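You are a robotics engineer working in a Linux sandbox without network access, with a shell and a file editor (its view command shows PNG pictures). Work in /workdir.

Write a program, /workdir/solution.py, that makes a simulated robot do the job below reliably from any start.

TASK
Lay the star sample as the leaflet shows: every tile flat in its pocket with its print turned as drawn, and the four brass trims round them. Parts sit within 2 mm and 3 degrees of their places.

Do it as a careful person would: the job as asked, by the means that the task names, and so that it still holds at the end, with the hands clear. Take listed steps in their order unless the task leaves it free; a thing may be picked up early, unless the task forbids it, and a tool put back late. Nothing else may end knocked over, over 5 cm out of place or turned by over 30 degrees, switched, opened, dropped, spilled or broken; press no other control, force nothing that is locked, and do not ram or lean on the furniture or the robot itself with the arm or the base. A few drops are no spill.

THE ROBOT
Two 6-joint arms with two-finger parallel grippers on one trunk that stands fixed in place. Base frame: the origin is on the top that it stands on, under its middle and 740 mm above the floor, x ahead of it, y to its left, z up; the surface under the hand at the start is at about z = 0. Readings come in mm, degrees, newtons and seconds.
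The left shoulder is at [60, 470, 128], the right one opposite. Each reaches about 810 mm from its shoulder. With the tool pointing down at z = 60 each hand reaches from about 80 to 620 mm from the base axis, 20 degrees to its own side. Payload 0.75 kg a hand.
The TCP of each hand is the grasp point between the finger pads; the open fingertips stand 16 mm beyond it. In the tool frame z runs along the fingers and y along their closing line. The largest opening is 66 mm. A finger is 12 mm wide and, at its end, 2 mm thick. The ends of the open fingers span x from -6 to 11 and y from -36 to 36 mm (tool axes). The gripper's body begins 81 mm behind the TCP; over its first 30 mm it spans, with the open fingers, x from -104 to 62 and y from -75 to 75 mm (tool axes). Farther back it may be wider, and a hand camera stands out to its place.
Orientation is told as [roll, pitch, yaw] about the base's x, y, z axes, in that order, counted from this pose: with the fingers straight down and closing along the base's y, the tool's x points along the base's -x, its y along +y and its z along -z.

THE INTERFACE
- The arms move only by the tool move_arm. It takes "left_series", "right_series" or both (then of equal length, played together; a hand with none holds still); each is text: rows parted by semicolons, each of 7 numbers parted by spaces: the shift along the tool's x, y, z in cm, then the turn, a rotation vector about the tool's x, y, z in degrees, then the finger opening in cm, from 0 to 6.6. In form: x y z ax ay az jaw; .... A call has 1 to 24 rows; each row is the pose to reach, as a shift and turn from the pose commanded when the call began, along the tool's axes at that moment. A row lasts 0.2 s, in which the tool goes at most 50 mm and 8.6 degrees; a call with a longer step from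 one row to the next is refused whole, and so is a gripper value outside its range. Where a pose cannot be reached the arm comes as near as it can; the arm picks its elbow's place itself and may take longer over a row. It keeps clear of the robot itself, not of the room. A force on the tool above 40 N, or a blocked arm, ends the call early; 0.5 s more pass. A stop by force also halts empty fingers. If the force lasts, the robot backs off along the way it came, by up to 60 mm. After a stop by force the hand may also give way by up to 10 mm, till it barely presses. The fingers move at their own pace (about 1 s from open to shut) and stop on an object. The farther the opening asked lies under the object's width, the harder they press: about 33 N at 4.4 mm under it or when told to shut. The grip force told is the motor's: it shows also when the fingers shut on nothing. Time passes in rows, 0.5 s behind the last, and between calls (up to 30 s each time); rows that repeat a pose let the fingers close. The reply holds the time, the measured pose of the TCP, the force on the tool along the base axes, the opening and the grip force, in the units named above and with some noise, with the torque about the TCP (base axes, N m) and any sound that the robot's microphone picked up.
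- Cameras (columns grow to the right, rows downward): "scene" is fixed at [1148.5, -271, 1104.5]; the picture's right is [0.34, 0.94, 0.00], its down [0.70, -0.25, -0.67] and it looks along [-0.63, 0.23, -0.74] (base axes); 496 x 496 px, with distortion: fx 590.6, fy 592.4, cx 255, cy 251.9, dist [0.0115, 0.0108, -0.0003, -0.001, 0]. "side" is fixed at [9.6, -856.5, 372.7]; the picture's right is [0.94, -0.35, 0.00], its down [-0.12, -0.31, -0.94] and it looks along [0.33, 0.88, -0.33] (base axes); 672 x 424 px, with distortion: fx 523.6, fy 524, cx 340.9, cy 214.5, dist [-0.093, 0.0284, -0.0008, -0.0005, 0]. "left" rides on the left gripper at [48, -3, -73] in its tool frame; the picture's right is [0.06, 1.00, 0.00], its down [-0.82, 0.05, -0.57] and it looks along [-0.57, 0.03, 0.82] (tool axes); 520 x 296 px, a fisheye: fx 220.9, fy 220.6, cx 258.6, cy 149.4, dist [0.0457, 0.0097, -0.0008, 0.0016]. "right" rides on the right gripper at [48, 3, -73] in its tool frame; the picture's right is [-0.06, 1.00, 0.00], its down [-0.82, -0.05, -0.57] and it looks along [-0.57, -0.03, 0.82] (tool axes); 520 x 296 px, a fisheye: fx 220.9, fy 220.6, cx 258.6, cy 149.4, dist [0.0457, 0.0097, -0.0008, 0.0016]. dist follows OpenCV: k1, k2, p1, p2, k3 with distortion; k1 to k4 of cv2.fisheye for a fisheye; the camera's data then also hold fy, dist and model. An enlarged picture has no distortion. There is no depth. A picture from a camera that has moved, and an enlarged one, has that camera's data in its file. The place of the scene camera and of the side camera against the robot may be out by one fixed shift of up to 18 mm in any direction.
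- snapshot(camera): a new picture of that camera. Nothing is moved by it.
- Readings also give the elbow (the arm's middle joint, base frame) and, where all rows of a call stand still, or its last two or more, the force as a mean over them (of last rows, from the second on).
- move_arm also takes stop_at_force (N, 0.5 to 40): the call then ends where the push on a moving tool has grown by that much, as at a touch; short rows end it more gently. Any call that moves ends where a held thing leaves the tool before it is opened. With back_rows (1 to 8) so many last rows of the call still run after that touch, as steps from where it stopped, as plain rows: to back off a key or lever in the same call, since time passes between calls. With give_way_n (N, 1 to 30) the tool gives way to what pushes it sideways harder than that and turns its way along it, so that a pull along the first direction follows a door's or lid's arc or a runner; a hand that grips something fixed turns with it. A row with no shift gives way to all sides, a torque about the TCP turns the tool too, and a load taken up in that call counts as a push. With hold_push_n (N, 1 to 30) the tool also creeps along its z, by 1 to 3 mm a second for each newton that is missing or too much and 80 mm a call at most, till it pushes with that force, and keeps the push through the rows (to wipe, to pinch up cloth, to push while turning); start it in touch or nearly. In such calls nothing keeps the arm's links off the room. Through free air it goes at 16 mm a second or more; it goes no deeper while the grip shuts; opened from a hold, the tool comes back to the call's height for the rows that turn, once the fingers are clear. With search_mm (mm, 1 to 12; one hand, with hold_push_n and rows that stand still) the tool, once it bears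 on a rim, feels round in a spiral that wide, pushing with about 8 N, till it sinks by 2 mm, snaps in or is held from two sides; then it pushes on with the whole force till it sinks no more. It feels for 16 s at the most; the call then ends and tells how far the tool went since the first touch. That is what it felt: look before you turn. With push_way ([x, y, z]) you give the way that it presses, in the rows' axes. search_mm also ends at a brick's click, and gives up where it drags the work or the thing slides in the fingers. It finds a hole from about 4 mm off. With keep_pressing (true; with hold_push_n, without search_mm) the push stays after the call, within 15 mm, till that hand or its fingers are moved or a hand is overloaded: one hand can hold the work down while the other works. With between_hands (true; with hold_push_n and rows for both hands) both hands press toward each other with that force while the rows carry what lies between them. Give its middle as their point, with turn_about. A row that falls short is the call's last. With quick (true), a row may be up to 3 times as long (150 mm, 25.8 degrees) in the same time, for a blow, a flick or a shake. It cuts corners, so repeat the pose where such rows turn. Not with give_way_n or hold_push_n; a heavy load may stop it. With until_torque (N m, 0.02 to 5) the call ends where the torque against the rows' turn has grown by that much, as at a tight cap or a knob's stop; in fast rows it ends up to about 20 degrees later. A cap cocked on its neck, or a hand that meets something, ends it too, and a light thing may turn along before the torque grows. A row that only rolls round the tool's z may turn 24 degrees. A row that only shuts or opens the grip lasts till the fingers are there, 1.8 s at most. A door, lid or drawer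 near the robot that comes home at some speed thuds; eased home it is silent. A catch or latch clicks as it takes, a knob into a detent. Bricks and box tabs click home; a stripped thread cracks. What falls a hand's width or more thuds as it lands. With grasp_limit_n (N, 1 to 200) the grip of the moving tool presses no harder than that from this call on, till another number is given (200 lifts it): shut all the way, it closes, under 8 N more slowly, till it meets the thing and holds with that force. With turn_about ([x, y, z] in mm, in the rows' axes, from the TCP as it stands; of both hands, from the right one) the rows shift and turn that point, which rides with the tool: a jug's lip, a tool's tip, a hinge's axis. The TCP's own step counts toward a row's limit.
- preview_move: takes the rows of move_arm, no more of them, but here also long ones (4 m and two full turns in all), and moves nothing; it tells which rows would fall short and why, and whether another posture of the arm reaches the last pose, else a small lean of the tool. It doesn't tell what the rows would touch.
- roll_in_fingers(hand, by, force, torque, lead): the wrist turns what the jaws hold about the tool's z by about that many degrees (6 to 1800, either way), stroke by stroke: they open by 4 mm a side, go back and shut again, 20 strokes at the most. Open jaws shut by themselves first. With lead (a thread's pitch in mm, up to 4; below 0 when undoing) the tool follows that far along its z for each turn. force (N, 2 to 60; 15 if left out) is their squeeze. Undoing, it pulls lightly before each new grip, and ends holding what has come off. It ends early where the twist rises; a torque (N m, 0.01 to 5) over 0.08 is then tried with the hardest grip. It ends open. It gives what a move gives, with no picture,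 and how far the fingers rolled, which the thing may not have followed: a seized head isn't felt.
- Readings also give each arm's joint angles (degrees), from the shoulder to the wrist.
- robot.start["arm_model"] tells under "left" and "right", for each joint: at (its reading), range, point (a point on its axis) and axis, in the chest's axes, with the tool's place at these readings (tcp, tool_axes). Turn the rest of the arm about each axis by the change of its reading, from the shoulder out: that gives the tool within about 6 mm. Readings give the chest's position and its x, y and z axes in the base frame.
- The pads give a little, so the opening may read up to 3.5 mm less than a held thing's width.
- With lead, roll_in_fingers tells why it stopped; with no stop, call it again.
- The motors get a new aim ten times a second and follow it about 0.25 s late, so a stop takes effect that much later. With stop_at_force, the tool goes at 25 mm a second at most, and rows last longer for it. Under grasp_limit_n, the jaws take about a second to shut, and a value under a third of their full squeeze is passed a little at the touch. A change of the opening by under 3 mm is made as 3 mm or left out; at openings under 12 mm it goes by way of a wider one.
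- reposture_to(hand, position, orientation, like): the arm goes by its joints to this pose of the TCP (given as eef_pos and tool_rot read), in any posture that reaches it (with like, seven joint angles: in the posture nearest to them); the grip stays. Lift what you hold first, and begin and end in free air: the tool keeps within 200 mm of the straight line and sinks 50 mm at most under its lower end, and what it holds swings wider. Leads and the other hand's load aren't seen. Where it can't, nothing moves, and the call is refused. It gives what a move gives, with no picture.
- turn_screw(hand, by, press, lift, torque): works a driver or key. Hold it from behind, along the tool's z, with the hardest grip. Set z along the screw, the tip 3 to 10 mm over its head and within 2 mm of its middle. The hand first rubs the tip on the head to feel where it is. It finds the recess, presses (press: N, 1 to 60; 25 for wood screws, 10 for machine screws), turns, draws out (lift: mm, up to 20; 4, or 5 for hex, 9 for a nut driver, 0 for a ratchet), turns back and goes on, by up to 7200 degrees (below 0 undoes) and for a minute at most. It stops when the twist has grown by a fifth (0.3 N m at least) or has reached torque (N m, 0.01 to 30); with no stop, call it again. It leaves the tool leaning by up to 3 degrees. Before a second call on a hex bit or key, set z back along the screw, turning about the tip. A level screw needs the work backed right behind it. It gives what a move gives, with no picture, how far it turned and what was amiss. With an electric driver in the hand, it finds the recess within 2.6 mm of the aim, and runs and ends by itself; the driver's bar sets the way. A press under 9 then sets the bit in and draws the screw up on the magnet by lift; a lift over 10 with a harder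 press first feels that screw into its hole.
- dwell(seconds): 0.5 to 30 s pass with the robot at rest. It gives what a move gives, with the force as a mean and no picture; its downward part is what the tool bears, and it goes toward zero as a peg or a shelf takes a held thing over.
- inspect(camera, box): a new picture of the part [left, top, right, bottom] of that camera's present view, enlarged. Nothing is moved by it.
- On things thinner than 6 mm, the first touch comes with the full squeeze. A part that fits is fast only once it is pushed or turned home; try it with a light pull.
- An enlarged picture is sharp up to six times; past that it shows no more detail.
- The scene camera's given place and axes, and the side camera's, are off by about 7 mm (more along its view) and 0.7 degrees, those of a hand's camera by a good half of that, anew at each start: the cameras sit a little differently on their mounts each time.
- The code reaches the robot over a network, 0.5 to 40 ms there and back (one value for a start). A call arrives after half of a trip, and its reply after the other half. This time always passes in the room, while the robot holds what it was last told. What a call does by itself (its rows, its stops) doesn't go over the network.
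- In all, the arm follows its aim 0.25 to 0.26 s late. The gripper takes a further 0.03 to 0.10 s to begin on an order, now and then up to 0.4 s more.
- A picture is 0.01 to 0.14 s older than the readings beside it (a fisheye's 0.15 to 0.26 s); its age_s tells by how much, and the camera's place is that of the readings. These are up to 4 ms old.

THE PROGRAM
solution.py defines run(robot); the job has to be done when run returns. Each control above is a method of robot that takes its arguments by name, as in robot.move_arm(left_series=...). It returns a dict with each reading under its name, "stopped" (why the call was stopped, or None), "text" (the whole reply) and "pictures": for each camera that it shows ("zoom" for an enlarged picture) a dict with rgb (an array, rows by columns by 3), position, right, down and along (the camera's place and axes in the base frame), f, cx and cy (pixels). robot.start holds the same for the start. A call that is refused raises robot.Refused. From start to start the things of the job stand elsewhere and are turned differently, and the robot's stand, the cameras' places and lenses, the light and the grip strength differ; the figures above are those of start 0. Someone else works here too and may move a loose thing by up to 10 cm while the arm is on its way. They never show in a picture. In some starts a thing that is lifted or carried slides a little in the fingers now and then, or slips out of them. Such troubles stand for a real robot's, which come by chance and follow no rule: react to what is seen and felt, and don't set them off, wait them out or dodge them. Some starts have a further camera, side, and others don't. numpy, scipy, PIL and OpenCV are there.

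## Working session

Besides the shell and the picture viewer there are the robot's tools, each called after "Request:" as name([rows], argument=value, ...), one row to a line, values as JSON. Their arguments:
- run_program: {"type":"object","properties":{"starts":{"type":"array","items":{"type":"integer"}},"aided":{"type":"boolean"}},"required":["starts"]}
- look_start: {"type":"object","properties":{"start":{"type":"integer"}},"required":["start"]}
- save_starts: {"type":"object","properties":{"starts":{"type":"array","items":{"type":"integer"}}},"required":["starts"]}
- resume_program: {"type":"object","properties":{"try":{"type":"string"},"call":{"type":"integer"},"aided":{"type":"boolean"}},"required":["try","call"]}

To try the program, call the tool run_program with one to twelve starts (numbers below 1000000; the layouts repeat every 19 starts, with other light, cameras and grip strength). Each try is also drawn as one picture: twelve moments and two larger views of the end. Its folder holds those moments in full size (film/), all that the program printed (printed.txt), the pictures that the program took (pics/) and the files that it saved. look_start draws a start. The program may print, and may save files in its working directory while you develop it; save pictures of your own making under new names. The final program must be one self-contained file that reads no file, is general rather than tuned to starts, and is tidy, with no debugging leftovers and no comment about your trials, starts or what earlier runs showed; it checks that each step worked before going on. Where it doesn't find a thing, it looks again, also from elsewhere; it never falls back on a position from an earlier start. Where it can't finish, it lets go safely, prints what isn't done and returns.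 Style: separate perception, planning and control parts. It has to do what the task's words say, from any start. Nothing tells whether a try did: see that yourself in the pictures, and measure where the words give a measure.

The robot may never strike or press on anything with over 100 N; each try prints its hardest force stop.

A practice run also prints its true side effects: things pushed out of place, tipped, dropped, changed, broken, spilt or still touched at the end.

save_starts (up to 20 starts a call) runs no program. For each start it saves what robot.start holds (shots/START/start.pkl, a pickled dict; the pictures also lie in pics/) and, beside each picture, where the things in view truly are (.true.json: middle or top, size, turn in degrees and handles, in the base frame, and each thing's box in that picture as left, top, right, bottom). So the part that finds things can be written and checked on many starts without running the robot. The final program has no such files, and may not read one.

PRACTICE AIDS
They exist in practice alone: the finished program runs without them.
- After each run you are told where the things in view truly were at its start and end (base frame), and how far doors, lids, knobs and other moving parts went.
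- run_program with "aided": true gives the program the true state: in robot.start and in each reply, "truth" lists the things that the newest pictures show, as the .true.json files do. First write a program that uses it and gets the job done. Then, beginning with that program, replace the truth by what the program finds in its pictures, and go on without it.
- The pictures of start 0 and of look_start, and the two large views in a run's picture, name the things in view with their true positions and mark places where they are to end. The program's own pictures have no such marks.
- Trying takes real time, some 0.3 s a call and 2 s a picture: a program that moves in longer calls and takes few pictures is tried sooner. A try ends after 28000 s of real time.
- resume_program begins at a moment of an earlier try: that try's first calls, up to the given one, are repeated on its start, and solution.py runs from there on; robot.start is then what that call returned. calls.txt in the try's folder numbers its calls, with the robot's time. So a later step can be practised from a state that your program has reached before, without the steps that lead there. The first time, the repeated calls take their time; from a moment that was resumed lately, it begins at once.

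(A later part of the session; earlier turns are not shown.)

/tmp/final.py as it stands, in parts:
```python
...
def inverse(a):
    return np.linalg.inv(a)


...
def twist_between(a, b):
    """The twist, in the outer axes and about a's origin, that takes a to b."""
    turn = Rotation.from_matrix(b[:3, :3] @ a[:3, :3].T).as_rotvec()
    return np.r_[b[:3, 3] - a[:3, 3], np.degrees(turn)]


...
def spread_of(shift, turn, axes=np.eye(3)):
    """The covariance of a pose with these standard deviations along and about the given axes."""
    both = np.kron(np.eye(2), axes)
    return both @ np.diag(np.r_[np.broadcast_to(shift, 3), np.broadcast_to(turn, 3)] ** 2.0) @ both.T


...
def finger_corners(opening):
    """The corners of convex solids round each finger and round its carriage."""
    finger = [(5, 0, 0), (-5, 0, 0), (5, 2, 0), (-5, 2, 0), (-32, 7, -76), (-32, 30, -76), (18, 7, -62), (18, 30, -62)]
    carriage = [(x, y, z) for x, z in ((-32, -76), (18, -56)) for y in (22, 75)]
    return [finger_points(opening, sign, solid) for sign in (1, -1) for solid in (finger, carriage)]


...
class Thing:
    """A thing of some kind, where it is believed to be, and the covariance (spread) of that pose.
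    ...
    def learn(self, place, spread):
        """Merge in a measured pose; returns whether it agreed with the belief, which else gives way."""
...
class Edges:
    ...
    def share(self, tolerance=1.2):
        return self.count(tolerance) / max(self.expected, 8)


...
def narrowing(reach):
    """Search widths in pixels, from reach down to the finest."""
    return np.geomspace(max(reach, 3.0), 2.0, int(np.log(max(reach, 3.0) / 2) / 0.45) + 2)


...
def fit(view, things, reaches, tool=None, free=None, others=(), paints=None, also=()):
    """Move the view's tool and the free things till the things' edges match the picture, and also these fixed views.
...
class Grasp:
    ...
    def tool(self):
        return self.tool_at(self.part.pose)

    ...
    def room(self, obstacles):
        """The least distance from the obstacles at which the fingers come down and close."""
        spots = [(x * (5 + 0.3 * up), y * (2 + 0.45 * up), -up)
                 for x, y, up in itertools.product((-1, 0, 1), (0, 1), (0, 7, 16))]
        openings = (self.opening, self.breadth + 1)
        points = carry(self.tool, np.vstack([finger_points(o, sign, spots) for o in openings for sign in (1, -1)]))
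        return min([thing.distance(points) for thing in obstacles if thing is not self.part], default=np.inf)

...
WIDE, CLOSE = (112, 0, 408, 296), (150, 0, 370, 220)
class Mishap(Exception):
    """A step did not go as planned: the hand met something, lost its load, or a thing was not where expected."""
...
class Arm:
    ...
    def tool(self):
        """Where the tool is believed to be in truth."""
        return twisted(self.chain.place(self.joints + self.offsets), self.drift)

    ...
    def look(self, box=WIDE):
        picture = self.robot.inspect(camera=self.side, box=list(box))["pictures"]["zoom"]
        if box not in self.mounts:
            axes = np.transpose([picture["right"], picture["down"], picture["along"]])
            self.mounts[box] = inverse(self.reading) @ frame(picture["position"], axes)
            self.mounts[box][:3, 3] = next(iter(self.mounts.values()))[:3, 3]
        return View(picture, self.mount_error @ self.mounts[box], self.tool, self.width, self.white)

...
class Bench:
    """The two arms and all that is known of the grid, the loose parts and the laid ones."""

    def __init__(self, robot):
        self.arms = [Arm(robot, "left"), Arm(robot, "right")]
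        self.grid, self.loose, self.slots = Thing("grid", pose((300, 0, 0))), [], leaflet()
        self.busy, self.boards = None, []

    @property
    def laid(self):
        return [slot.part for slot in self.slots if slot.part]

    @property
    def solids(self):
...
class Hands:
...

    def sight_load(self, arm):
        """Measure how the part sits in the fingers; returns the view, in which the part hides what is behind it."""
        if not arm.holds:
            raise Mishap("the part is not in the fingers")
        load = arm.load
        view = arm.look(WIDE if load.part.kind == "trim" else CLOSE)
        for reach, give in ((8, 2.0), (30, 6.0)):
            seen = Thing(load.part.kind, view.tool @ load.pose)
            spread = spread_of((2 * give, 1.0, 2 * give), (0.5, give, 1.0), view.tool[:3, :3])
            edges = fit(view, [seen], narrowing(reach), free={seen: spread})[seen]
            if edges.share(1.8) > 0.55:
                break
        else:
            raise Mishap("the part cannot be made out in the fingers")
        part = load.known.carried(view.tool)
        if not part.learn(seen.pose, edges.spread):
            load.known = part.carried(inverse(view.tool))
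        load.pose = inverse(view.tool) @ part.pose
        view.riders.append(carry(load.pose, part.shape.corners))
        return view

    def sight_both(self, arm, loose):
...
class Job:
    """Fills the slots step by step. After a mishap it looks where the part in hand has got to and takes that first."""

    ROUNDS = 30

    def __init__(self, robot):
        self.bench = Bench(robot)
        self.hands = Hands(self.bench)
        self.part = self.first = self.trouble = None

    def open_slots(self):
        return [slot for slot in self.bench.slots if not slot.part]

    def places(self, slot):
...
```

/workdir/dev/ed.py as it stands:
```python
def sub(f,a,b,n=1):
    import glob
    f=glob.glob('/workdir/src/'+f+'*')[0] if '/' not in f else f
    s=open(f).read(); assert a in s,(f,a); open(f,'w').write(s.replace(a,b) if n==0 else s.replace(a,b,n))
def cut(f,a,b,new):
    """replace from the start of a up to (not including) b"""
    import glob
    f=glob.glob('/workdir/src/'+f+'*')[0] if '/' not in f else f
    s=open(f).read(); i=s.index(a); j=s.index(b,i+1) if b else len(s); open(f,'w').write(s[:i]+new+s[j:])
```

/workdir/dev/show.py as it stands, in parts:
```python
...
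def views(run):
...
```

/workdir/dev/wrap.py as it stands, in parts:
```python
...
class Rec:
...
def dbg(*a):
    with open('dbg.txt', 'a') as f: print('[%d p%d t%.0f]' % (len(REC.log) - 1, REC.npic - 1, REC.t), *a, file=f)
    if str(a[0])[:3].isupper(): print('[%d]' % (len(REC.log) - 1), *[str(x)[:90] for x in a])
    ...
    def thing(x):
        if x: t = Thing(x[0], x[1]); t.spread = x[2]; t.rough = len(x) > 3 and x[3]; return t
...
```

View /workdir/view/a.png

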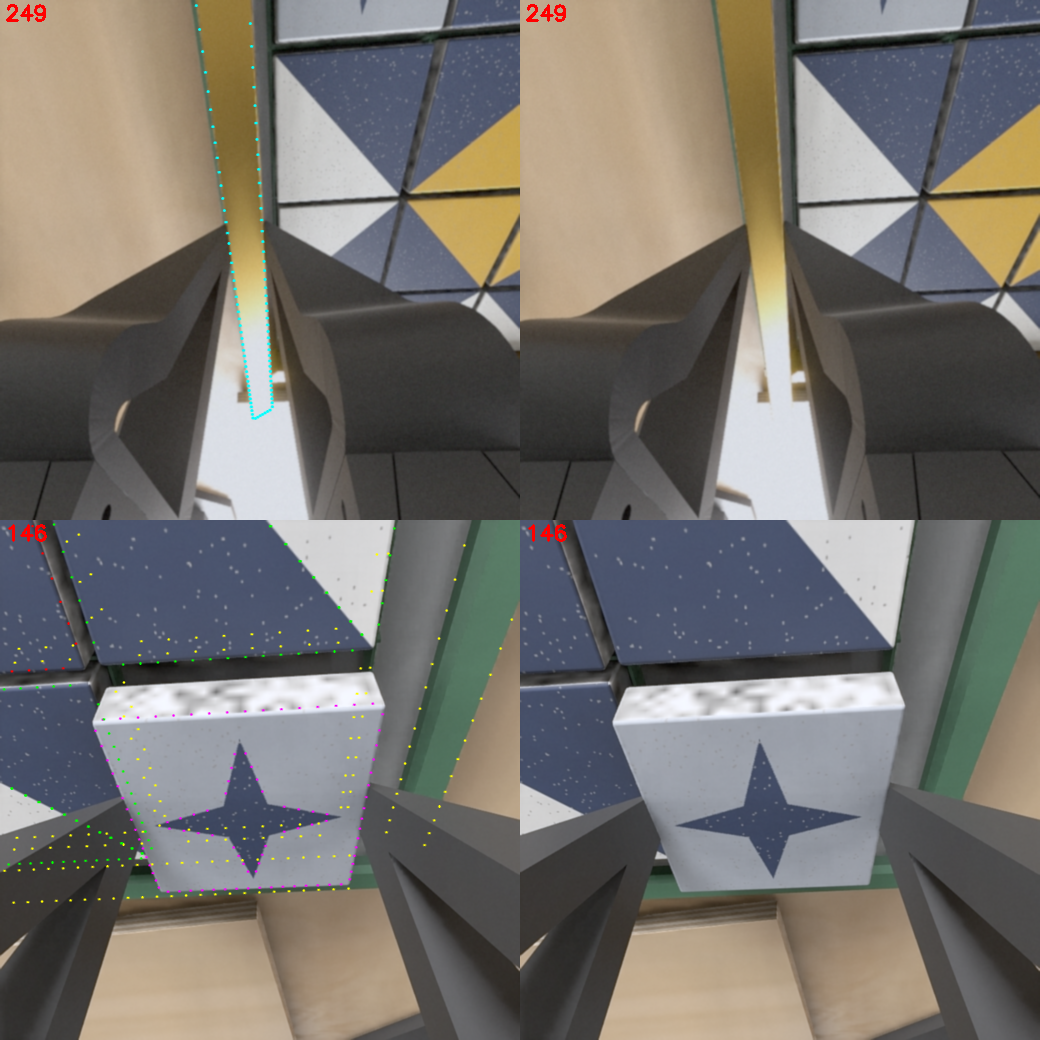

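```bash
cd /workdir/dev; python3 - <<'E'
from ed import *
cut('i_','    def sight_load','        part = load.known','''    def sight_load(self, arm):
        """Measure how the part sits in the fingers; returns the view, in which the part hides what is behind it.

        Less of a trim needs to show than of a tile, as its far half may only mirror the room.
        """
        if not arm.holds:
            raise Mishap("the part is not in the fingers")
        load, is_trim, fits = arm.load, arm.load.part.kind == "trim", []
        view = arm.look(WIDE if is_trim else CLOSE)
        for reach, give in ((8, 2.0), (30, 6.0)):
            seen = Thing(load.part.kind, view.tool @ load.pose)
            spread = spread_of((2 * give, 1.0, 2 * give), (0.5, give, 1.0), view.tool[:3, :3])
            fits.append(fit(view, [seen], narrowing(reach), free={seen: spread})[seen])
            if fits[-1].share(1.8) > 0.55:
                break
        edges = max(fits, key=lambda each: each.share(1.8))
        if edges.share(1.8) <= (0.42 if is_trim else 0.55):
            dbg('held', edges.share(1.8))
            raise Mishap("the part cannot be made out in the fingers")
        seen = edges.thing  #D
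''')
sub('i_','if not part.learn(seen.pose, edges.spread):','if not part.learn(edges.thing.pose, edges.spread):')
E
cat > t39.py <<'E'
from show import *
get,N=views('032_start75'); F=pickle.load(open('/workdir/runs/032_start75/fits.pkl','rb'))
for n in (248,249,258,259):
    v,f=get(n,0); hold=[x for x in F if x['n']==n and 'hold' in x][0]['hold']; v.opening=11.2; v.riders=finger_corners(11.2)
    for reach,give in ((8,2.0),(30,6.0)):
        seen=Thing('trim',v.tool@hold); e=fit(v,[seen],narrowing(reach),free={seen:spread_of((2*give,1.0,2*give),(0.5,give,1.0),v.tool[:3,:3])})[seen]
        print(n,reach,'%.2f'%e.share(1.8),twist_between(hold,inverse(v.tool)@seen.pose),np.sqrt(np.diag(e.spread)))
E
python3 t39.py; python3 final.py /tmp/final.py
```

```text
248 8 0.75 [-0.   -0.26 -0.33 -0.02 -0.03 -0.07] [0.43 4.   2.62 1.9  0.5  0.51]
248 30 0.81 [-0.08  0.19 -3.57  0.02  0.55  0.07] [ 0.56 12.    3.68  4.25  0.5   0.6 ]
249 8 0.53 [-0.   -0.03  0.01 -0.   -0.02  0.02] [0.49 4.   2.93 1.92 0.5  0.62]
249 30 0.53 [-0.01 -0.03 -0.08 -0.   -0.12  0.01] [ 0.56 12.    4.39  4.74  0.5   0.71]
258 8 0.78 [ 0.17 -0.36 -1.02 -0.02  0.03 -0.08] [0.47 4.   3.06 1.92 0.51 0.44]
258 30 0.94 [ 0.72  0.1  -4.48  0.01  0.68  0.05] [ 0.42 12.    2.94  3.53  0.51  0.42]
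259 8 0.55 [ 0.03  0.   -0.18 -0.   -0.02  0.04] [0.54 4.   3.37 1.94 0.51 0.56]
259 30 0.47 [ 0.1   0.05 -0.54  0.   -0.09  0.04] [ 0.75 12.    5.62  4.83  0.52  0.72]
unused run
2010 lines
```

```bash
cd /workdir/dev; python3 - <<'E'
from ed import *
sub('j_','''    """Fills the slots step by step. After a mishap it looks where the part in hand has got to and takes that first."""
''','''    """Fills the slots step by step. After a mishap it looks where the part in hand has got to and takes that first.

    part is the one being handled, first the loose one to take before all others, trouble a mishap not yet mended.
    """
''')
sub('h_','''    """The two arms and all that is known of the grid, the loose parts and the laid ones."""
''','''    """The two arms and all that is known of the grid, the loose parts and the laid ones.

    Only one arm, the busy one, works over the bench at a time; boards holds the middles of the parts' boards.
    """
''')
E
python3 final.py; cp -r ../src src_v10; cp ../solution.py final_v10.py; grep -n "^# [A-Z]" ../solution.py; sed -n '/^class Hands/,/def close_on/p' ../solution.py; tail -32 ../solution.py; grep -n "open(\|import \|truth" ../solution.py
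```

```text
unused run
2016 lines
16:# Geometry
116:# What the things look like
312:# Perception: fitting edge models to a picture
556:# Perception: finding things in a picture
821:# Planning: the arms' kinematics
932:# Planning: what goes where, with which hand and which grasp
1170:# Control: one soft arm and its camera
1349:# Control: looking round and keeping track of what lies where
1618:# Control: taking parts and laying them
1846:# The job: the leaflet's steps in their order, and what to do after a mishap
class Hands:
    """What the hands do with one part, steered by their cameras."""

    def __init__(self, bench):
        self.bench = bench

    def servo(self, arm, sight, aim, tolerance, hover=0.0, capture=np.inf, tries=14):
        """Look and nudge in turn till the fingertips are at aim(); the tolerance, a twist, widens with the tries.

        The hand stays hover mm above that while it is off by more than capture (in x, in y and in yaw).
        """
        tolerance, hovers, held_up = np.array(tolerance, float), True, 0
        for count in range(tries):
            sight()
            miss = arm.miss(aim())
            if (np.abs(miss) <= tolerance * (1 + count / tries)).all():
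                return
            if np.abs(miss).max() > 30:
                raise Mishap("the hand is far from where it should be")
            held_up = held_up + 1 if miss[2] < -3 and not hovers else 0
            if held_up == 3:
                raise Mishap("the hand has come down on something")
            hovers = (np.abs(miss[[0, 1, 5]]) >= capture).any()
            arm.nudge(aim(), tolerance, hover * hovers)
        raise Mishap("the hand does not settle")

    def sight_part(self, arm, part, box, reach):
        """Correct a loose part's pose from a new picture; reach is how many mm it may be off."""
        bench, view = self.bench, arm.look(box)
        if bench.on_grid(part):
            bench.sight_grid(arm, view, others=[part])
        edges = track(view, part, [thing for thing in bench.loose + bench.laid if thing is not part], reach)
        seen, moved = edges.thing, np.linalg.norm(edges.thing.middle - part.middle)
        if edges.share(1.8) < 0.55 or moved > 2.5 * reach or not shows_print(view, seen):
            raise Mishap(f"a {part.kind} part is not where it was")
        part.spread = part.spread + spread_of(reach / 9, reach / 30)
        part.learn(seen.pose, edges.spread)
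        if part.kind != "trim" and tilt_of(part.pose) < 4:
            part.learn(aligned(part.pose, UP), spread_of(100.0, (0.4, 0.4, 100.0)))

    def sight_load(self, arm):
        """Measure how the part sits in the fingers; returns the view, in which the part hides what is behind it.

        Less of a trim needs to show than of a tile, as its far half may only mirror the room.
        """
        if not arm.holds:
            raise Mishap("the part is not in the fingers")
        load, is_trim, fits = arm.load, arm.load.part.kind == "trim", []
        view = arm.look(WIDE if is_trim else CLOSE)
        for reach, give in ((8, 2.0), (30, 6.0)):
            seen = Thing(load.part.kind, view.tool @ load.pose)
            spread = spread_of((2 * give, 1.0, 2 * give), (0.5, give, 1.0), view.tool[:3, :3])
            fits.append(fit(view, [seen], narrowing(reach), free={seen: spread})[seen])
            if fits[-1].share(1.8) > 0.55:
                break
        edges = max(fits, key=lambda each: each.share(1.8))
        if edges.share(1.8) <= (0.42 if is_trim else 0.55):
            raise Mishap("the part cannot be made out in the fingers")
        part = load.known.carried(view.tool)
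        if not part.learn(edges.thing.pose, edges.spread):
            load.known = part.carried(inverse(view.tool))
        load.pose = inverse(view.tool) @ part.pose
        view.riders.append(carry(load.pose, part.shape.corners))
        return view

    def sight_both(self, arm, loose):
        self.bench.sight_grid(arm, self.sight_load(arm), loose)

    def take(self, arm, grasp):
        """Pick up a loose part; a trim's end is looked at first, to tell where its middle is."""
        bench, part = self.bench, grasp.part
        is_trim, height = part.kind == "trim", max(TRAVEL_HEIGHT, part.top + 30)
        if is_trim:
            bench.travel(arm, at_least(grasp.end_view, height), FULL_OPENING)
            self.sight_part(arm, part, CLOSE, 10.0)
        bench.travel(arm, at_height(grasp.tool, height + 5), FULL_OPENING)
        self.sight_part(arm, part, WIDE, 4.0 if is_trim else 7.0)
        if grasp.make_room(bench.obstacles) == np.inf:
            raise Mishap("there is no room for the fingers")
        arm.opening = grasp.opening
        arm.move(backed(grasp.tool, grasp.depth + 7), pace=15)
        self.servo(arm, lambda: self.sight_part(arm, part, WIDE if is_trim else CLOSE, 3.0), lambda: grasp.tool,
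                   (1.5, min(1.5, grasp.gap / 2.5), 1.1, 1.6, 1.6, 0.8 if is_trim else 1.5),
                   hover=grasp.depth + 5, capture=(4, max(grasp.gap - 3, 1.0), 3))
        self.close_on(arm, grasp)
        bench.loose.remove(part)
        arm.move(raised(arm.tool, 4), at_height(arm.tool, height), pace=12)
        self.sight_load(arm)

    def close_on(self, arm, grasp):
                if self.part and self.part.kind == slot.kind and is_near(self.part.pose, place):
                    self.accept(self.part, slot, place)
        self.part = self.trouble = None

    def finish(self):
        """Leave the hands empty and clear, and tell what is not done."""
        bench = self.bench
        for _ in range(3):
            try:
                if self.trouble:
                    bench.free_hands()
                if bench.busy and bench.busy.load:
                    self.hands.set_down(bench.busy)
                bench.use(None)
                break
            except Mishap as mishap:
                print(f"The hands are not clear yet: {mishap}")
                self.trouble = mishap
        for slot in self.open_slots():
            print(f"Not done: {slot}")
        if not self.open_slots():
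            print("The sample is laid.")


def run(robot):
    job = Job(robot)
    try:
        job.lay_sample()
    except Exception as error:
        print(f"Giving up: {error!r}")
        job.trouble = error
    job.finish()
7:import copy
8:import itertools
10:import cv2
11:import numpy as np
12:from scipy.optimize import least_squares, linear_sum_assignment
13:from scipy.spatial.transform import Rotation
1231:        """Where the tool is believed to be in truth."""
```

Request:
run_program(starts=[79,100,215,330,445,560,675,1000,2027,52,53,54])

```text
start 79: the program ran to its end; ended at 906 s after 606 calls; force stops 0; side effects: none; picture: runs/033_start79/film.png
truly, at the start (base frame, mm): tile setting grid middle [316.0, 15.0, 10.0], turned -84.0 degrees; point tile middle [232.0, 212.0, 18.0], turned -180.0 degrees; point tile middle [304.0, 212.0, 18.0], turned 1.0 degrees; point tile middle [376.0, 212.0, 18.0], turned 177.0 degrees; corner tile middle [448.0, 212.0, 18.0], turned 2.0 degrees; point tile middle [232.0, 290.0, 18.0], turned -90.0 degrees; centre tile middle [304.0, 290.0, 18.0], turned 93.0 degrees; centre tile middle [376.0, 290.0, 18.0], turned -176.0 degrees; centre tile middle [448.0, 290.0, 18.0], turned 88.0 degrees; point tile middle [232.0, -192.0, 18.0], turned 0.0 degrees; point tile middle [304.0, -192.0, 18.0], turned 89.0 degrees; corner tile middle [376.0, -192.0, 18.0], turned 178.0 degrees; corner tile middle [448.0, -192.0, 18.0], turned 92.0 degrees; centre tile middle [232.0, -270.0, 18.0], turned 177.0 degrees; point tile middle [304.0, -270.0, 18.0], turned 180.0 degrees; corner tile middle [376.0, -270.0, 18.0], turned 87.0 degrees
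truly, at the end (base frame, mm): tile setting grid middle [316.0, 15.0, 10.0], turned -84.0 degrees; point tile middle [392.0, 50.0, 20.0], turned -84.0 degrees; point tile middle [281.0, 91.0, 20.0], turned 6.0 degrees; point tile middle [234.0, 33.0, 20.0], turned -174.0 degrees; corner tile middle [386.0, 103.0, 20.0], turned 6.0 degrees; point tile middle [334.0, 98.0, 20.0], turned 96.0 degrees; centre tile middle [339.0, 45.0, 20.0], turned 6.0 degrees; centre tile middle [286.0, 39.0, 20.0], turned 96.0 degrees; centre tile middle [345.0, -9.0, 20.0], turned -84.0 degrees; point tile middle [239.0, -19.0, 20.0], turned 96.0 degrees; point tile middle [298.0, -67.0, 20.0], turned -84.0 degrees; corner tile middle [245.0, -72.0, 20.0], turned 96.0 degrees; corner tile middle [403.0, -55.0, 20.0], turned -84.0 degrees; centre tile middle [293.0, -14.0, 20.0], turned -174.0 degrees; point tile middle [398.0, -2.0, 20.0], turned 7.0 degrees; corner tile middle [229.0, 86.0, 20.0], turned -84.0 degrees
Mishap: stopped in row 11 (left hand): the held thing left the tool; the commanded pose is now the measured one
The sample is laid.

start 100: the program ran to its end; ended at 881 s after 585 calls; force stops 0; side effects: none; picture: runs/033_start100/film.png
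truly, at the start (base frame, mm): tile setting grid middle [317.0, 14.0, 10.0], turned -83.0 degrees; point tile middle [238.0, 218.0, 18.0], turned -177.0 degrees; point tile middle [310.0, 221.0, 18.0], turned 4.0 degrees; point tile middle [382.0, 225.0, 18.0], turned 180.0 degrees; corner tile middle [454.0, 228.0, 18.0], turned 5.0 degrees; point tile middle [234.0, 296.0, 18.0], turned -87.0 degrees; centre tile middle [306.0, 299.0, 18.0], turned 95.0 degrees; centre tile middle [378.0, 302.0, 18.0], turned -173.0 degrees; centre tile middle [450.0, 306.0, 18.0], turned 90.0 degrees; point tile middle [232.0, -192.0, 18.0], turned 0.0 degrees; point tile middle [304.0, -192.0, 18.0], turned 89.0 degrees; corner tile middle [376.0, -192.0, 18.0], turned 178.0 degrees; corner tile middle [448.0, -192.0, 18.0], turned 92.0 degrees; centre tile middle [232.0, -270.0, 18.0], turned 177.0 degrees; point tile middle [304.0, -270.0, 18.0], turned 180.0 degrees; corner tile middle [376.0, -270.0, 18.0], turned 87.0 degrees
truly, at the end (base frame, mm): tile setting grid middle [317.0, 14.0, 10.0], turned -83.0 degrees; point tile middle [334.0, 96.0, 20.0], turned 97.0 degrees; point tile middle [282.0, 90.0, 20.0], turned 7.0 degrees; point tile middle [393.0, 49.0, 20.0], turned -83.0 degrees; corner tile middle [387.0, 102.0, 20.0], turned -174.0 degrees; point tile middle [235.0, 31.0, 20.0], turned -173.0 degrees; centre tile middle [288.0, 37.0, 20.0], turned 97.0 degrees; centre tile middle [294.0, -15.0, 20.0], turned -173.0 degrees; centre tile middle [341.0, 43.0, 20.0], turned 7.0 degrees; point tile middle [301.0, -68.0, 20.0], turned -83.0 degrees; point tile middle [400.0, -3.0, 20.0], turned 7.0 degrees; corner tile middle [229.0, 83.0, 20.0], turned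 96.0 degrees; corner tile middle [248.0, -75.0, 20.0], turned 7.0 degrees; centre tile middle [347.0, -9.0, 20.0], turned -83.0 degrees; point tile middle [242.0, -22.0, 20.0], turned 97.0 degrees; corner tile middle [406.0, -56.0, 20.0], turned -173.0 degrees
The sample is laid.

start 215: the program ran to its end; ended at 1156 s after 738 calls; force stops 0; side effects: none; picture: runs/033_start215/film.png
truly, at the start (base frame, mm): tile setting grid middle [308.0, 50.0, 10.0], turned -88.0 degrees; point tile middle [232.0, 262.0, 18.0], turned -180.0 degrees; point tile middle [304.0, 262.0, 18.0], turned 1.0 degrees; point tile middle [376.0, 262.0, 18.0], turned 177.0 degrees; corner tile middle [448.0, 262.0, 18.0], turned 2.0 degrees; point tile middle [232.0, 340.0, 18.0], turned -90.0 degrees; centre tile middle [304.0, 340.0, 18.0], turned 93.0 degrees; centre tile middle [376.0, 340.0, 18.0], turned -176.0 degrees; centre tile middle [448.0, 340.0, 18.0], turned 88.0 degrees; point tile middle [232.0, -142.0, 18.0], turned 0.0 degrees; point tile middle [304.0, -142.0, 18.0], turned 89.0 degrees; corner tile middle [376.0, -142.0, 18.0], turned 178.0 degrees; corner tile middle [448.0, -142.0, 18.0], turned 92.0 degrees; centre tile middle [232.0, -220.0, 18.0], turned 177.0 degrees; point tile middle [304.0, -220.0, 18.0], turned 180.0 degrees; corner tile middle [376.0, -220.0, 18.0], turned 87.0 degrees
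truly, at the end (base frame, mm): tile setting grid middle [308.0, 50.0, 10.0], turned -88.0 degrees; point tile middle [387.0, 79.0, 20.0], turned -88.0 degrees; point tile middle [332.0, 130.0, 20.0], turned 91.0 degrees; point tile middle [389.0, 26.0, 20.0], turned 2.0 degrees; corner tile middle [385.0, 131.0, 20.0], turned 2.0 degrees; point tile middle [279.0, 129.0, 20.0], turned 2.0 degrees; centre tile middle [280.0, 75.0, 20.0], turned 92.0 degrees; centre tile middle [335.0, 24.0, 20.0], turned -89.0 degrees; centre tile middle [334.0, 77.0, 20.0], turned 2.0 degrees; point tile middle [229.0, 21.0, 20.0], turned 91.0 degrees; point tile middle [337.0, -29.0, 20.0], turned -178.0 degrees; corner tile middle [226.0, 127.0, 20.0], turned -88.0 degrees; corner tile middle [231.0, -32.0, 20.0], turned 2.0 degrees; centre tile middle [283.0, 23.0, 20.0], turned -179.0 degrees; point tile middle [227.0, 74.0, 20.0], turned -178.0 degrees; corner tile middle [390.0, -28.0, 20.0], turned 2.0 degrees
Mishap: stopped in row 6 (right hand): the held thing left the tool; the commanded pose is now the measured one
Mishap: stopped in row 6 (right hand): the held thing left the tool; the commanded pose is now the measured one
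Mishap: stopped in row 10 (left hand): the held thing left the tool; the commanded pose is now the measured one
Mishap: stopped in row 7 (right hand): the held thing left the tool; the commanded pose is now the measured one
The sample is laid.

start 330: the program ran to its end; ended at 900 s after 583 calls; force stops 0; side effects: none; picture: runs/033_start330/film.png
truly, at the start (base frame, mm): tile setting grid middle [310.0, 9.0, 10.0], turned -95.0 degrees; point tile middle [232.0, 212.0, 18.0], turned -180.0 degrees; point tile middle [304.0, 212.0, 18.0], turned 1.0 degrees; point tile middle [376.0, 212.0, 18.0], turned 177.0 degrees; corner tile middle [448.0, 212.0, 18.0], turned 2.0 degrees; point tile middle [232.0, 290.0, 18.0], turned -90.0 degrees; centre tile middle [304.0, 290.0, 18.0], turned 93.0 degrees; centre tile middle [376.0, 290.0, 18.0], turned -176.0 degrees; centre tile middle [448.0, 290.0, 18.0], turned 88.0 degrees; point tile middle [232.0, -192.0, 18.0], turned 0.0 degrees; point tile middle [304.0, -192.0, 18.0], turned 89.0 degrees; corner tile middle [376.0, -192.0, 18.0], turned 178.0 degrees; corner tile middle [448.0, -192.0, 18.0], turned 92.0 degrees; centre tile middle [232.0, -270.0, 18.0], turned 177.0 degrees; point tile middle [304.0, -270.0, 18.0], turned 180.0 degrees; corner tile middle [376.0, -270.0, 18.0], turned 87.0 degrees
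truly, at the end (base frame, mm): tile setting grid middle [310.0, 9.0, 10.0], turned -95.0 degrees; point tile middle [291.0, 90.0, 20.0], turned -5.0 degrees; point tile middle [392.0, 28.0, 20.0], turned -95.0 degrees; point tile middle [344.0, 85.0, 20.0], turned 85.0 degrees; corner tile middle [396.0, 81.0, 20.0], turned -6.0 degrees; point tile middle [233.0, 42.0, 20.0], turned 175.0 degrees; centre tile middle [339.0, 33.0, 20.0], turned -4.0 degrees; centre tile middle [286.0, 37.0, 20.0], turned 85.0 degrees; centre tile middle [282.0, -15.0, 20.0], turned 175.0 degrees; point tile middle [330.0, -73.0, 20.0], turned 175.0 degrees; point tile middle [229.0, -11.0, 20.0], turned 85.0 degrees; corner tile middle [238.0, 95.0, 20.0], turned 86.0 degrees; corner tile middle [383.0, -77.0, 20.0], turned -5.0 degrees; centre tile middle [335.0, -19.0, 20.0], turned -95.0 degrees; point tile middle [278.0, -68.0, 20.0], turned -95.0 degrees; corner tile middle [225.0, -63.0, 20.0], turned -95.0 degrees
The sample is laid.

start 445: the program ran to its end; ended at 899 s after 617 calls; force stops 0; side effects: none; picture: runs/033_start445/film.png
truly, at the start (base frame, mm): tile setting grid middle [311.0, 5.0, 10.0], turned -89.0 degrees; point tile middle [226.0, 200.0, 18.0], turned -58.0 degrees; point tile middle [304.0, 212.0, 18.0], turned 1.0 degrees; point tile middle [376.0, 212.0, 18.0], turned 177.0 degrees; corner tile middle [448.0, 212.0, 18.0], turned 2.0 degrees; point tile middle [232.0, 290.0, 18.0], turned -90.0 degrees; centre tile middle [304.0, 290.0, 18.0], turned 93.0 degrees; centre tile middle [376.0, 290.0, 18.0], turned -176.0 degrees; centre tile middle [448.0, 290.0, 18.0], turned 88.0 degrees; point tile middle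 [232.0, -192.0, 18.0], turned 0.0 degrees; point tile middle [304.0, -192.0, 18.0], turned 89.0 degrees; corner tile middle [376.0, -192.0, 18.0], turned 178.0 degrees; corner tile middle [448.0, -192.0, 18.0], turned 92.0 degrees; centre tile middle [218.0, -268.0, 18.0], turned 171.0 degrees; point tile middle [304.0, -270.0, 18.0], turned 180.0 degrees; corner tile middle [376.0, -270.0, 18.0], turned 87.0 degrees
truly, at the end (base frame, mm): tile setting grid middle [311.0, 5.0, 10.0], turned -89.0 degrees; point tile middle [231.0, 29.0, 20.0], turned -179.0 degrees; point tile middle [335.0, 86.0, 20.0], turned 91.0 degrees; point tile middle [282.0, 84.0, 20.0], turned 1.0 degrees; corner tile middle [389.0, 86.0, 20.0], turned 1.0 degrees; point tile middle [389.0, 34.0, 20.0], turned -89.0 degrees; centre tile middle [285.0, -22.0, 20.0], turned -179.0 degrees; centre tile middle [283.0, 31.0, 20.0], turned 91.0 degrees; centre tile middle [336.0, 32.0, 20.0], turned 2.0 degrees; point tile middle [231.0, -23.0, 20.0], turned 91.0 degrees; point tile middle [286.0, -75.0, 20.0], turned -89.0 degrees; corner tile middle [233.0, -76.0, 20.0], turned 1.0 degrees; corner tile middle [392.0, -73.0, 20.0], turned 92.0 degrees; centre tile middle [338.0, -21.0, 20.0], turned -89.0 degrees; point tile middle [339.0, -74.0, 20.0], turned -179.0 degrees; corner tile middle [229.0, 82.0, 20.0], turned 91.0 degrees
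Mishap: stopped in row 8 (right hand): the held thing left the tool; the commanded pose is now the measured one
The sample is laid.

start 560: the program ran to its end; ended at 961 s after 602 calls; force stops 0; side effects: none; picture: runs/033_start560/film.png
truly, at the start (base frame, mm): tile setting grid middle [326.0, 56.0, 10.0], turned -173.0 degrees; point tile middle [235.0, 266.0, 18.0], turned 179.0 degrees; point tile middle [307.0, 265.0, 18.0], turned 0.0 degrees; point tile middle [379.0, 263.0, 18.0], turned 176.0 degrees; corner tile middle [451.0, 262.0, 18.0], turned 1.0 degrees; point tile middle [237.0, 344.0, 18.0], turned -91.0 degrees; centre tile middle [309.0, 343.0, 18.0], turned 91.0 degrees; centre tile middle [381.0, 341.0, 18.0], turned -177.0 degrees; centre tile middle [453.0, 340.0, 18.0], turned 87.0 degrees; point tile middle [232.0, -142.0, 18.0], turned 0.0 degrees; point tile middle [304.0, -142.0, 18.0], turned 89.0 degrees; corner tile middle [376.0, -142.0, 18.0], turned 178.0 degrees; corner tile middle [448.0, -142.0, 18.0], turned 92.0 degrees; centre tile middle [232.0, -220.0, 18.0], turned 177.0 degrees; point tile middle [304.0, -220.0, 18.0], turned 180.0 degrees; corner tile middle [376.0, -220.0, 18.0], turned 87.0 degrees
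truly, at the end (base frame, mm): tile setting grid middle [326.0, 56.0, 10.0], turned -173.0 degrees; point tile middle [402.0, 92.0, 20.0], turned -83.0 degrees; point tile middle [408.0, 40.0, 20.0], turned 7.0 degrees; point tile middle [342.0, 139.0, 20.0], turned 97.0 degrees; corner tile middle [395.0, 146.0, 20.0], turned -173.0 degrees; point tile middle [290.0, 133.0, 20.0], turned 7.0 degrees; centre tile middle [355.0, 34.0, 20.0], turned -83.0 degrees; centre tile middle [349.0, 86.0, 20.0], turned 8.0 degrees; centre tile middle [297.0, 79.0, 20.0], turned 97.0 degrees; point tile middle [244.0, 73.0, 20.0], turned -173.0 degrees; point tile middle [251.0, 20.0, 20.0], turned 97.0 degrees; corner tile middle [257.0, -32.0, 20.0], turned 7.0 degrees; corner tile middle [415.0, -12.0, 20.0], turned -172.0 degrees; centre tile middle [304.0, 27.0, 20.0], turned -173.0 degrees; point tile middle [310.0, -26.0, 20.0], turned -83.0 degrees; corner tile middle [237.0, 126.0, 20.0], turned -83.0 degrees
The sample is laid.

start 675: the program ran to its end; ended at 1210 s after 788 calls; force stops 0; side effects: none; picture: runs/033_start675/film.png
truly, at the start (base frame, mm): tile setting grid middle [320.0, 2.0, 10.0], turned -91.0 degrees; point tile middle [222.0, 191.0, 18.0], turned -132.0 degrees; point tile middle [304.0, 212.0, 18.0], turned 1.0 degrees; point tile middle [376.0, 212.0, 18.0], turned 177.0 degrees; corner tile middle [448.0, 212.0, 18.0], turned 2.0 degrees; point tile middle [232.0, 290.0, 18.0], turned -90.0 degrees; centre tile middle [304.0, 290.0, 18.0], turned 93.0 degrees; centre tile middle [376.0, 290.0, 18.0], turned -176.0 degrees; centre tile middle [448.0, 290.0, 18.0], turned 88.0 degrees; point tile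 middle [231.0, -195.0, 18.0], turned 1.0 degrees; point tile middle [303.0, -193.0, 18.0], turned 90.0 degrees; corner tile middle [375.0, -191.0, 18.0], turned 179.0 degrees; corner tile middle [447.0, -189.0, 18.0], turned 94.0 degrees; centre tile middle [233.0, -273.0, 18.0], turned 179.0 degrees; point tile middle [305.0, -271.0, 18.0], turned -179.0 degrees; corner tile middle [377.0, -269.0, 18.0], turned 88.0 degrees
truly, at the end (base frame, mm): tile setting grid middle [320.0, 2.0, 10.0], turned -91.0 degrees; point tile middle [400.0, 27.0, 20.0], turned -91.0 degrees; point tile middle [241.0, 30.0, 20.0], turned 178.0 degrees; point tile middle [348.0, 82.0, 20.0], turned 89.0 degrees; corner tile middle [400.0, 80.0, 20.0], turned -1.0 degrees; point tile middle [295.0, 82.0, 20.0], turned -1.0 degrees; centre tile middle [294.0, 29.0, 20.0], turned 89.0 degrees; centre tile middle [293.0, -24.0, 20.0], turned 179.0 degrees; centre tile middle [347.0, 29.0, 20.0], turned 0.0 degrees; point tile middle [240.0, -23.0, 20.0], turned 89.0 degrees; point tile middle [346.0, -77.0, 20.0], turned 179.0 degrees; corner tile middle [242.0, 83.0, 20.0], turned -91.0 degrees; corner tile middle [239.0, -76.0, 20.0], turned -1.0 degrees; centre tile middle [346.0, -24.0, 20.0], turned -91.0 degrees; point tile middle [399.0, -26.0, 20.0], turned -1.0 degrees; corner tile middle [399.0, -78.0, 20.0], turned -91.0 degrees
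Mishap: stopped in row 8 (right hand): the held thing left the tool; the commanded pose is now the measured one
Mishap: stopped in row 7 (right hand): the held thing left the tool; the commanded pose is now the measured one
Mishap: stopped in row 10 (left hand): the held thing left the tool; the commanded pose is now the measured one
The sample is laid.

start 1000: the program ran to its end; ended at 955 s after 637 calls; force stops 0; side effects: none; picture: runs/033_start1000/film.png
truly, at the start (base frame, mm): tile setting grid middle [340.0, 7.0, 10.0], turned -96.0 degrees; point tile middle [232.0, 212.0, 18.0], turned -180.0 degrees; point tile middle [304.0, 212.0, 18.0], turned 1.0 degrees; point tile middle [376.0, 212.0, 18.0], turned 177.0 degrees; corner tile middle [448.0, 212.0, 18.0], turned 2.0 degrees; point tile middle [232.0, 290.0, 18.0], turned -90.0 degrees; centre tile middle [304.0, 290.0, 18.0], turned 93.0 degrees; centre tile middle [376.0, 290.0, 18.0], turned -176.0 degrees; centre tile middle [448.0, 290.0, 18.0], turned 88.0 degrees; point tile middle [236.0, -180.0, 18.0], turned -92.0 degrees; point tile middle [304.0, -192.0, 18.0], turned 89.0 degrees; corner tile middle [376.0, -192.0, 18.0], turned 178.0 degrees; corner tile middle [448.0, -192.0, 18.0], turned 92.0 degrees; centre tile middle [232.0, -270.0, 18.0], turned 177.0 degrees; point tile middle [304.0, -270.0, 18.0], turned 180.0 degrees; corner tile middle [376.0, -270.0, 18.0], turned 87.0 degrees
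truly, at the end (base frame, mm): tile setting grid middle [340.0, 7.0, 10.0], turned -96.0 degrees; point tile middle [375.0, 84.0, 20.0], turned 84.0 degrees; point tile middle [263.0, 42.0, 20.0], turned 174.0 degrees; point tile middle [322.0, 89.0, 20.0], turned -6.0 degrees; corner tile middle [428.0, 77.0, 20.0], turned -6.0 degrees; point tile middle [422.0, 25.0, 20.0], turned -96.0 degrees; centre tile middle [369.0, 31.0, 20.0], turned -6.0 degrees; centre tile middle [316.0, 37.0, 20.0], turned 84.0 degrees; centre tile middle [310.0, -16.0, 20.0], turned 174.0 degrees; point tile middle [305.0, -69.0, 20.0], turned -96.0 degrees; point tile middle [358.0, -75.0, 20.0], turned 174.0 degrees; corner tile middle [410.0, -81.0, 20.0], turned -6.0 degrees; corner tile middle [252.0, -63.0, 20.0], turned -6.0 degrees; centre tile middle [363.0, -22.0, 20.0], turned -96.0 degrees; point tile middle [416.0, -28.0, 20.0], turned -6.0 degrees; corner tile middle [269.0, 94.0, 20.0], turned -6.0 degrees
Mishap: a point part is not where it was
The sample is laid.

start 2027: the program ran to its end; ended at 969 s after 663 calls; force stops 0; side effects: none; picture: runs/033_start2027/film.png
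truly, at the start (base frame, mm): tile setting grid middle [254.0, 59.0, 10.0], turned 173.0 degrees; point tile middle [232.0, 262.0, 18.0], turned -180.0 degrees; point tile middle [304.0, 262.0, 18.0], turned 1.0 degrees; point tile middle [376.0, 262.0, 18.0], turned 177.0 degrees; corner tile middle [448.0, 262.0, 18.0], turned 2.0 degrees; point tile middle [232.0, 340.0, 18.0], turned -90.0 degrees; centre tile middle [304.0, 340.0, 18.0], turned 93.0 degrees; centre tile middle [376.0, 340.0, 18.0], turned -176.0 degrees; centre tile middle [448.0, 340.0, 18.0], turned 88.0 degrees; point tile middle [232.0, -142.0, 18.0], turned 0.0 degrees; point tile middle [304.0, -142.0, 18.0], turned 89.0 degrees; corner tile middle [376.0, -142.0, 18.0], turned 178.0 degrees; corner tile middle [448.0, -142.0, 18.0], turned 92.0 degrees; centre tile middle [232.0, -220.0, 18.0], turned 177.0 degrees; point tile middle [304.0, -220.0, 18.0], turned 180.0 degrees; corner tile middle [376.0, -220.0, 18.0], turned 87.0 degrees
truly, at the end (base frame, mm): tile setting grid middle [254.0, 59.0, 10.0], turned 173.0 degrees; point tile middle [178.0, 95.0, 20.0], turned 173.0 degrees; point tile middle [336.0, 76.0, 20.0], turned -97.0 degrees; point tile middle [290.0, 135.0, 20.0], turned 83.0 degrees; corner tile middle [342.0, 128.0, 20.0], turned -7.0 degrees; point tile middle [237.0, 142.0, 20.0], turned -7.0 degrees; centre tile middle [231.0, 88.0, 20.0], turned 83.0 degrees; centre tile middle [283.0, 82.0, 20.0], turned -7.0 degrees; centre tile middle [277.0, 29.0, 20.0], turned -97.0 degrees; point tile middle [218.0, -17.0, 20.0], turned -97.0 degrees; point tile middle [330.0, 23.0, 20.0], turned -8.0 degrees; corner tile middle [324.0, -29.0, 20.0], turned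 83.0 degrees; corner tile middle [184.0, 147.0, 20.0], turned 174.0 degrees; centre tile middle [225.0, 36.0, 20.0], turned 174.0 degrees; point tile middle [172.0, 42.0, 20.0], turned 83.0 degrees; corner tile middle [166.0, -11.0, 20.0], turned -7.0 degrees
Mishap: a point part is not where it was
Mishap: stopped in row 16 (left hand): the held thing left the tool; the commanded pose is now the measured one
Mishap: stopped in row 7 (right hand): the held thing left the tool; the commanded pose is now the measured one
Mishap: stopped in row 7 (left hand): the held thing left the tool; the commanded pose is now the measured one
The sample is laid.

start 52: the program ran to its end; ended at 862 s after 568 calls; force stops 0; side effects: none; picture: runs/033_start52/film.png
truly, at the start (base frame, mm): tile setting grid middle [319.0, 1.0, 10.0], turned -92.0 degrees; point tile middle [232.0, 212.0, 18.0], turned -180.0 degrees; point tile middle [301.0, 196.0, 18.0], turned -103.0 degrees; point tile middle [376.0, 212.0, 18.0], turned 177.0 degrees; corner tile middle [450.0, 193.0, 18.0], turned -52.0 degrees; point tile middle [232.0, 290.0, 18.0], turned -90.0 degrees; centre tile middle [314.0, 305.0, 18.0], turned -2.0 degrees; centre tile middle [379.0, 300.0, 18.0], turned -94.0 degrees; centre tile middle [448.0, 290.0, 18.0], turned 88.0 degrees; point tile middle [232.0, -192.0, 18.0], turned 0.0 degrees; point tile middle [304.0, -192.0, 18.0], turned 89.0 degrees; corner tile middle [376.0, -192.0, 18.0], turned 178.0 degrees; corner tile middle [448.0, -192.0, 18.0], turned 92.0 degrees; centre tile middle [232.0, -270.0, 18.0], turned 177.0 degrees; point tile middle [304.0, -270.0, 18.0], turned 180.0 degrees; corner tile middle [376.0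, -270.0, 18.0], turned 87.0 degrees
truly, at the end (base frame, mm): tile setting grid middle [319.0, 1.0, 10.0], turned -92.0 degrees; point tile middle [347.0, 80.0, 20.0], turned 88.0 degrees; point tile middle [295.0, 81.0, 20.0], turned -2.0 degrees; point tile middle [399.0, 25.0, 20.0], turned -92.0 degrees; corner tile middle [400.0, 78.0, 20.0], turned -92.0 degrees; point tile middle [240.0, 30.0, 20.0], turned 178.0 degrees; centre tile middle [346.0, 27.0, 20.0], turned -2.0 degrees; centre tile middle [292.0, -25.0, 20.0], turned 178.0 degrees; centre tile middle [293.0, 29.0, 20.0], turned 88.0 degrees; point tile middle [397.0, -28.0, 20.0], turned -2.0 degrees; point tile middle [290.0, -78.0, 20.0], turned -92.0 degrees; corner tile middle [237.0, -76.0, 20.0], turned 88.0 degrees; corner tile middle [242.0, 83.0, 20.0], turned -92.0 degrees; centre tile middle [345.0, -26.0, 20.0], turned -92.0 degrees; point tile middle [238.0, -23.0, 20.0], turned 88.0 degrees; corner tile middle [396.0, -80.0, 20.0], turned 88.0 degrees
The sample is laid.

start 53: the program ran to its end; ended at 895 s after 594 calls; force stops 0; side effects: none; picture: runs/033_start53/film.png
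truly, at the start (base frame, mm): tile setting grid middle [320.0, 61.0, 10.0], turned -93.0 degrees; point tile middle [232.0, 262.0, 18.0], turned -180.0 degrees; point tile middle [304.0, 262.0, 18.0], turned 1.0 degrees; point tile middle [376.0, 262.0, 18.0], turned 177.0 degrees; corner tile middle [448.0, 262.0, 18.0], turned 2.0 degrees; point tile middle [232.0, 340.0, 18.0], turned -90.0 degrees; centre tile middle [304.0, 340.0, 18.0], turned 93.0 degrees; centre tile middle [376.0, 340.0, 18.0], turned -176.0 degrees; centre tile middle [448.0, 340.0, 18.0], turned 88.0 degrees; point tile middle [232.0, -142.0, 18.0], turned 0.0 degrees; point tile middle [304.0, -142.0, 18.0], turned 89.0 degrees; corner tile middle [376.0, -142.0, 18.0], turned 178.0 degrees; corner tile middle [448.0, -142.0, 18.0], turned 92.0 degrees; centre tile middle [232.0, -220.0, 18.0], turned 177.0 degrees; point tile middle [304.0, -220.0, 18.0], turned 180.0 degrees; corner tile middle [376.0, -220.0, 18.0], turned 87.0 degrees
truly, at the end (base frame, mm): tile setting grid middle [320.0, 61.0, 10.0], turned -93.0 degrees; point tile middle [351.0, 138.0, 20.0], turned 87.0 degrees; point tile middle [298.0, 142.0, 20.0], turned -3.0 degrees; point tile middle [401.0, 82.0, 20.0], turned -93.0 degrees; corner tile middle [404.0, 135.0, 20.0], turned 177.0 degrees; point tile middle [242.0, 92.0, 20.0], turned 176.0 degrees; centre tile middle [345.0, 33.0, 20.0], turned -93.0 degrees; centre tile middle [348.0, 86.0, 20.0], turned -3.0 degrees; centre tile middle [295.0, 89.0, 20.0], turned 87.0 degrees; point tile middle [239.0, 39.0, 20.0], turned 87.0 degrees; point tile middle [289.0, -17.0, 20.0], turned -94.0 degrees; corner tile middle [236.0, -14.0, 20.0], turned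 -3.0 degrees; corner tile middle [245.0, 144.0, 20.0], turned 177.0 degrees; centre tile middle [292.0, 36.0, 20.0], turned 177.0 degrees; point tile middle [398.0, 29.0, 20.0], turned -3.0 degrees; corner tile middle [395.0, -23.0, 20.0], turned -93.0 degrees
The sample is laid.

start 54: the program ran to its end; ended at 908 s after 618 calls; force stops 0; side effects: none; picture: runs/033_start54/film.png
truly, at the start (base frame, mm): tile setting grid middle [339.0, -33.0, 10.0], turned -90.0 degrees; point tile middle [232.0, 162.0, 18.0], turned -180.0 degrees; point tile middle [304.0, 162.0, 18.0], turned 1.0 degrees; point tile middle [376.0, 162.0, 18.0], turned 177.0 degrees; corner tile middle [448.0, 162.0, 18.0], turned 2.0 degrees; point tile middle [232.0, 240.0, 18.0], turned -90.0 degrees; centre tile middle [304.0, 240.0, 18.0], turned 93.0 degrees; centre tile middle [376.0, 240.0, 18.0], turned -176.0 degrees; centre tile middle [448.0, 240.0, 18.0], turned 88.0 degrees; point tile middle [232.0, -242.0, 18.0], turned 0.0 degrees; point tile middle [304.0, -242.0, 18.0], turned 89.0 degrees; corner tile middle [376.0, -242.0, 18.0], turned 178.0 degrees; corner tile middle [448.0, -242.0, 18.0], turned 92.0 degrees; centre tile middle [232.0, -320.0, 18.0], turned 177.0 degrees; point tile middle [304.0, -320.0, 18.0], turned 180.0 degrees; corner tile middle [376.0, -320.0, 18.0], turned 87.0 degrees
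truly, at the end (base frame, mm): tile setting grid middle [339.0, -33.0, 10.0], turned -90.0 degrees; point tile middle [365.0, 47.0, 20.0], turned 90.0 degrees; point tile middle [259.0, -7.0, 20.0], turned 180.0 degrees; point tile middle [312.0, 46.0, 20.0], turned 0.0 degrees; corner tile middle [418.0, 47.0, 20.0], turned 0.0 degrees; point tile middle [418.0, -6.0, 20.0], turned -90.0 degrees; centre tile middle [312.0, -60.0, 20.0], turned -180.0 degrees; centre tile middle [312.0, -6.0, 20.0], turned 90.0 degrees; centre tile middle [366.0, -7.0, 20.0], turned 0.0 degrees; point tile middle [312.0, -113.0, 20.0], turned -90.0 degrees; point tile middle [259.0, -60.0, 20.0], turned 90.0 degrees; corner tile middle [259.0, 46.0, 20.0], turned 91.0 degrees; corner tile middle [260.0, -113.0, 20.0], turned 0.0 degrees; centre tile middle [365.0, -60.0, 20.0], turned -90.0 degrees; point tile middle [365.0, -113.0, 20.0], turned -180.0 degrees; corner tile middle [419.0, -113.0, 20.0], turned 0.0 degrees
The sample is laid.
```

```bash
cd /workdir; ls; ls runs | tail -30; cmp solution.py dev/final_v10.py && echo same; ls runs/033_start79 runs/033_start79/film; ls runs/033_start79/pics | tail -12
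```

```text
__pycache__
dev
pics
runs
shots
solution.py
src
start0
view
030_start63
030_start64
030_start65
030_start66
030_start67
031_start61
032_start68
032_start69
032_start70
032_start71
032_start72
032_start73
032_start74
032_start75
032_start76
032_start77
032_start78
032_start80
033_start100
033_start1000
033_start2027
033_start215
033_start330
033_start445
033_start52
033_start53
033_start54
033_start560
033_start675
033_start79
same
runs/033_start79:
calls.txt
film
film.png
pics
printed.txt
solution.py

runs/033_start79/film:
00_0s.png
01_37s.png
02_64s.png
03_100s.png
04_149s.png
05_224s.png
06_281s.png
07_393s.png
08_555s.png
09_730s.png
10_812s.png
11_906s.png
641_zoom.json
641_zoom.png
643_zoom.json
643_zoom.png
645_zoom.json
645_zoom.png
649_zoom.json
649_zoom.png
653_zoom.json
653_zoom.png
656_zoom.json
656_zoom.png
```

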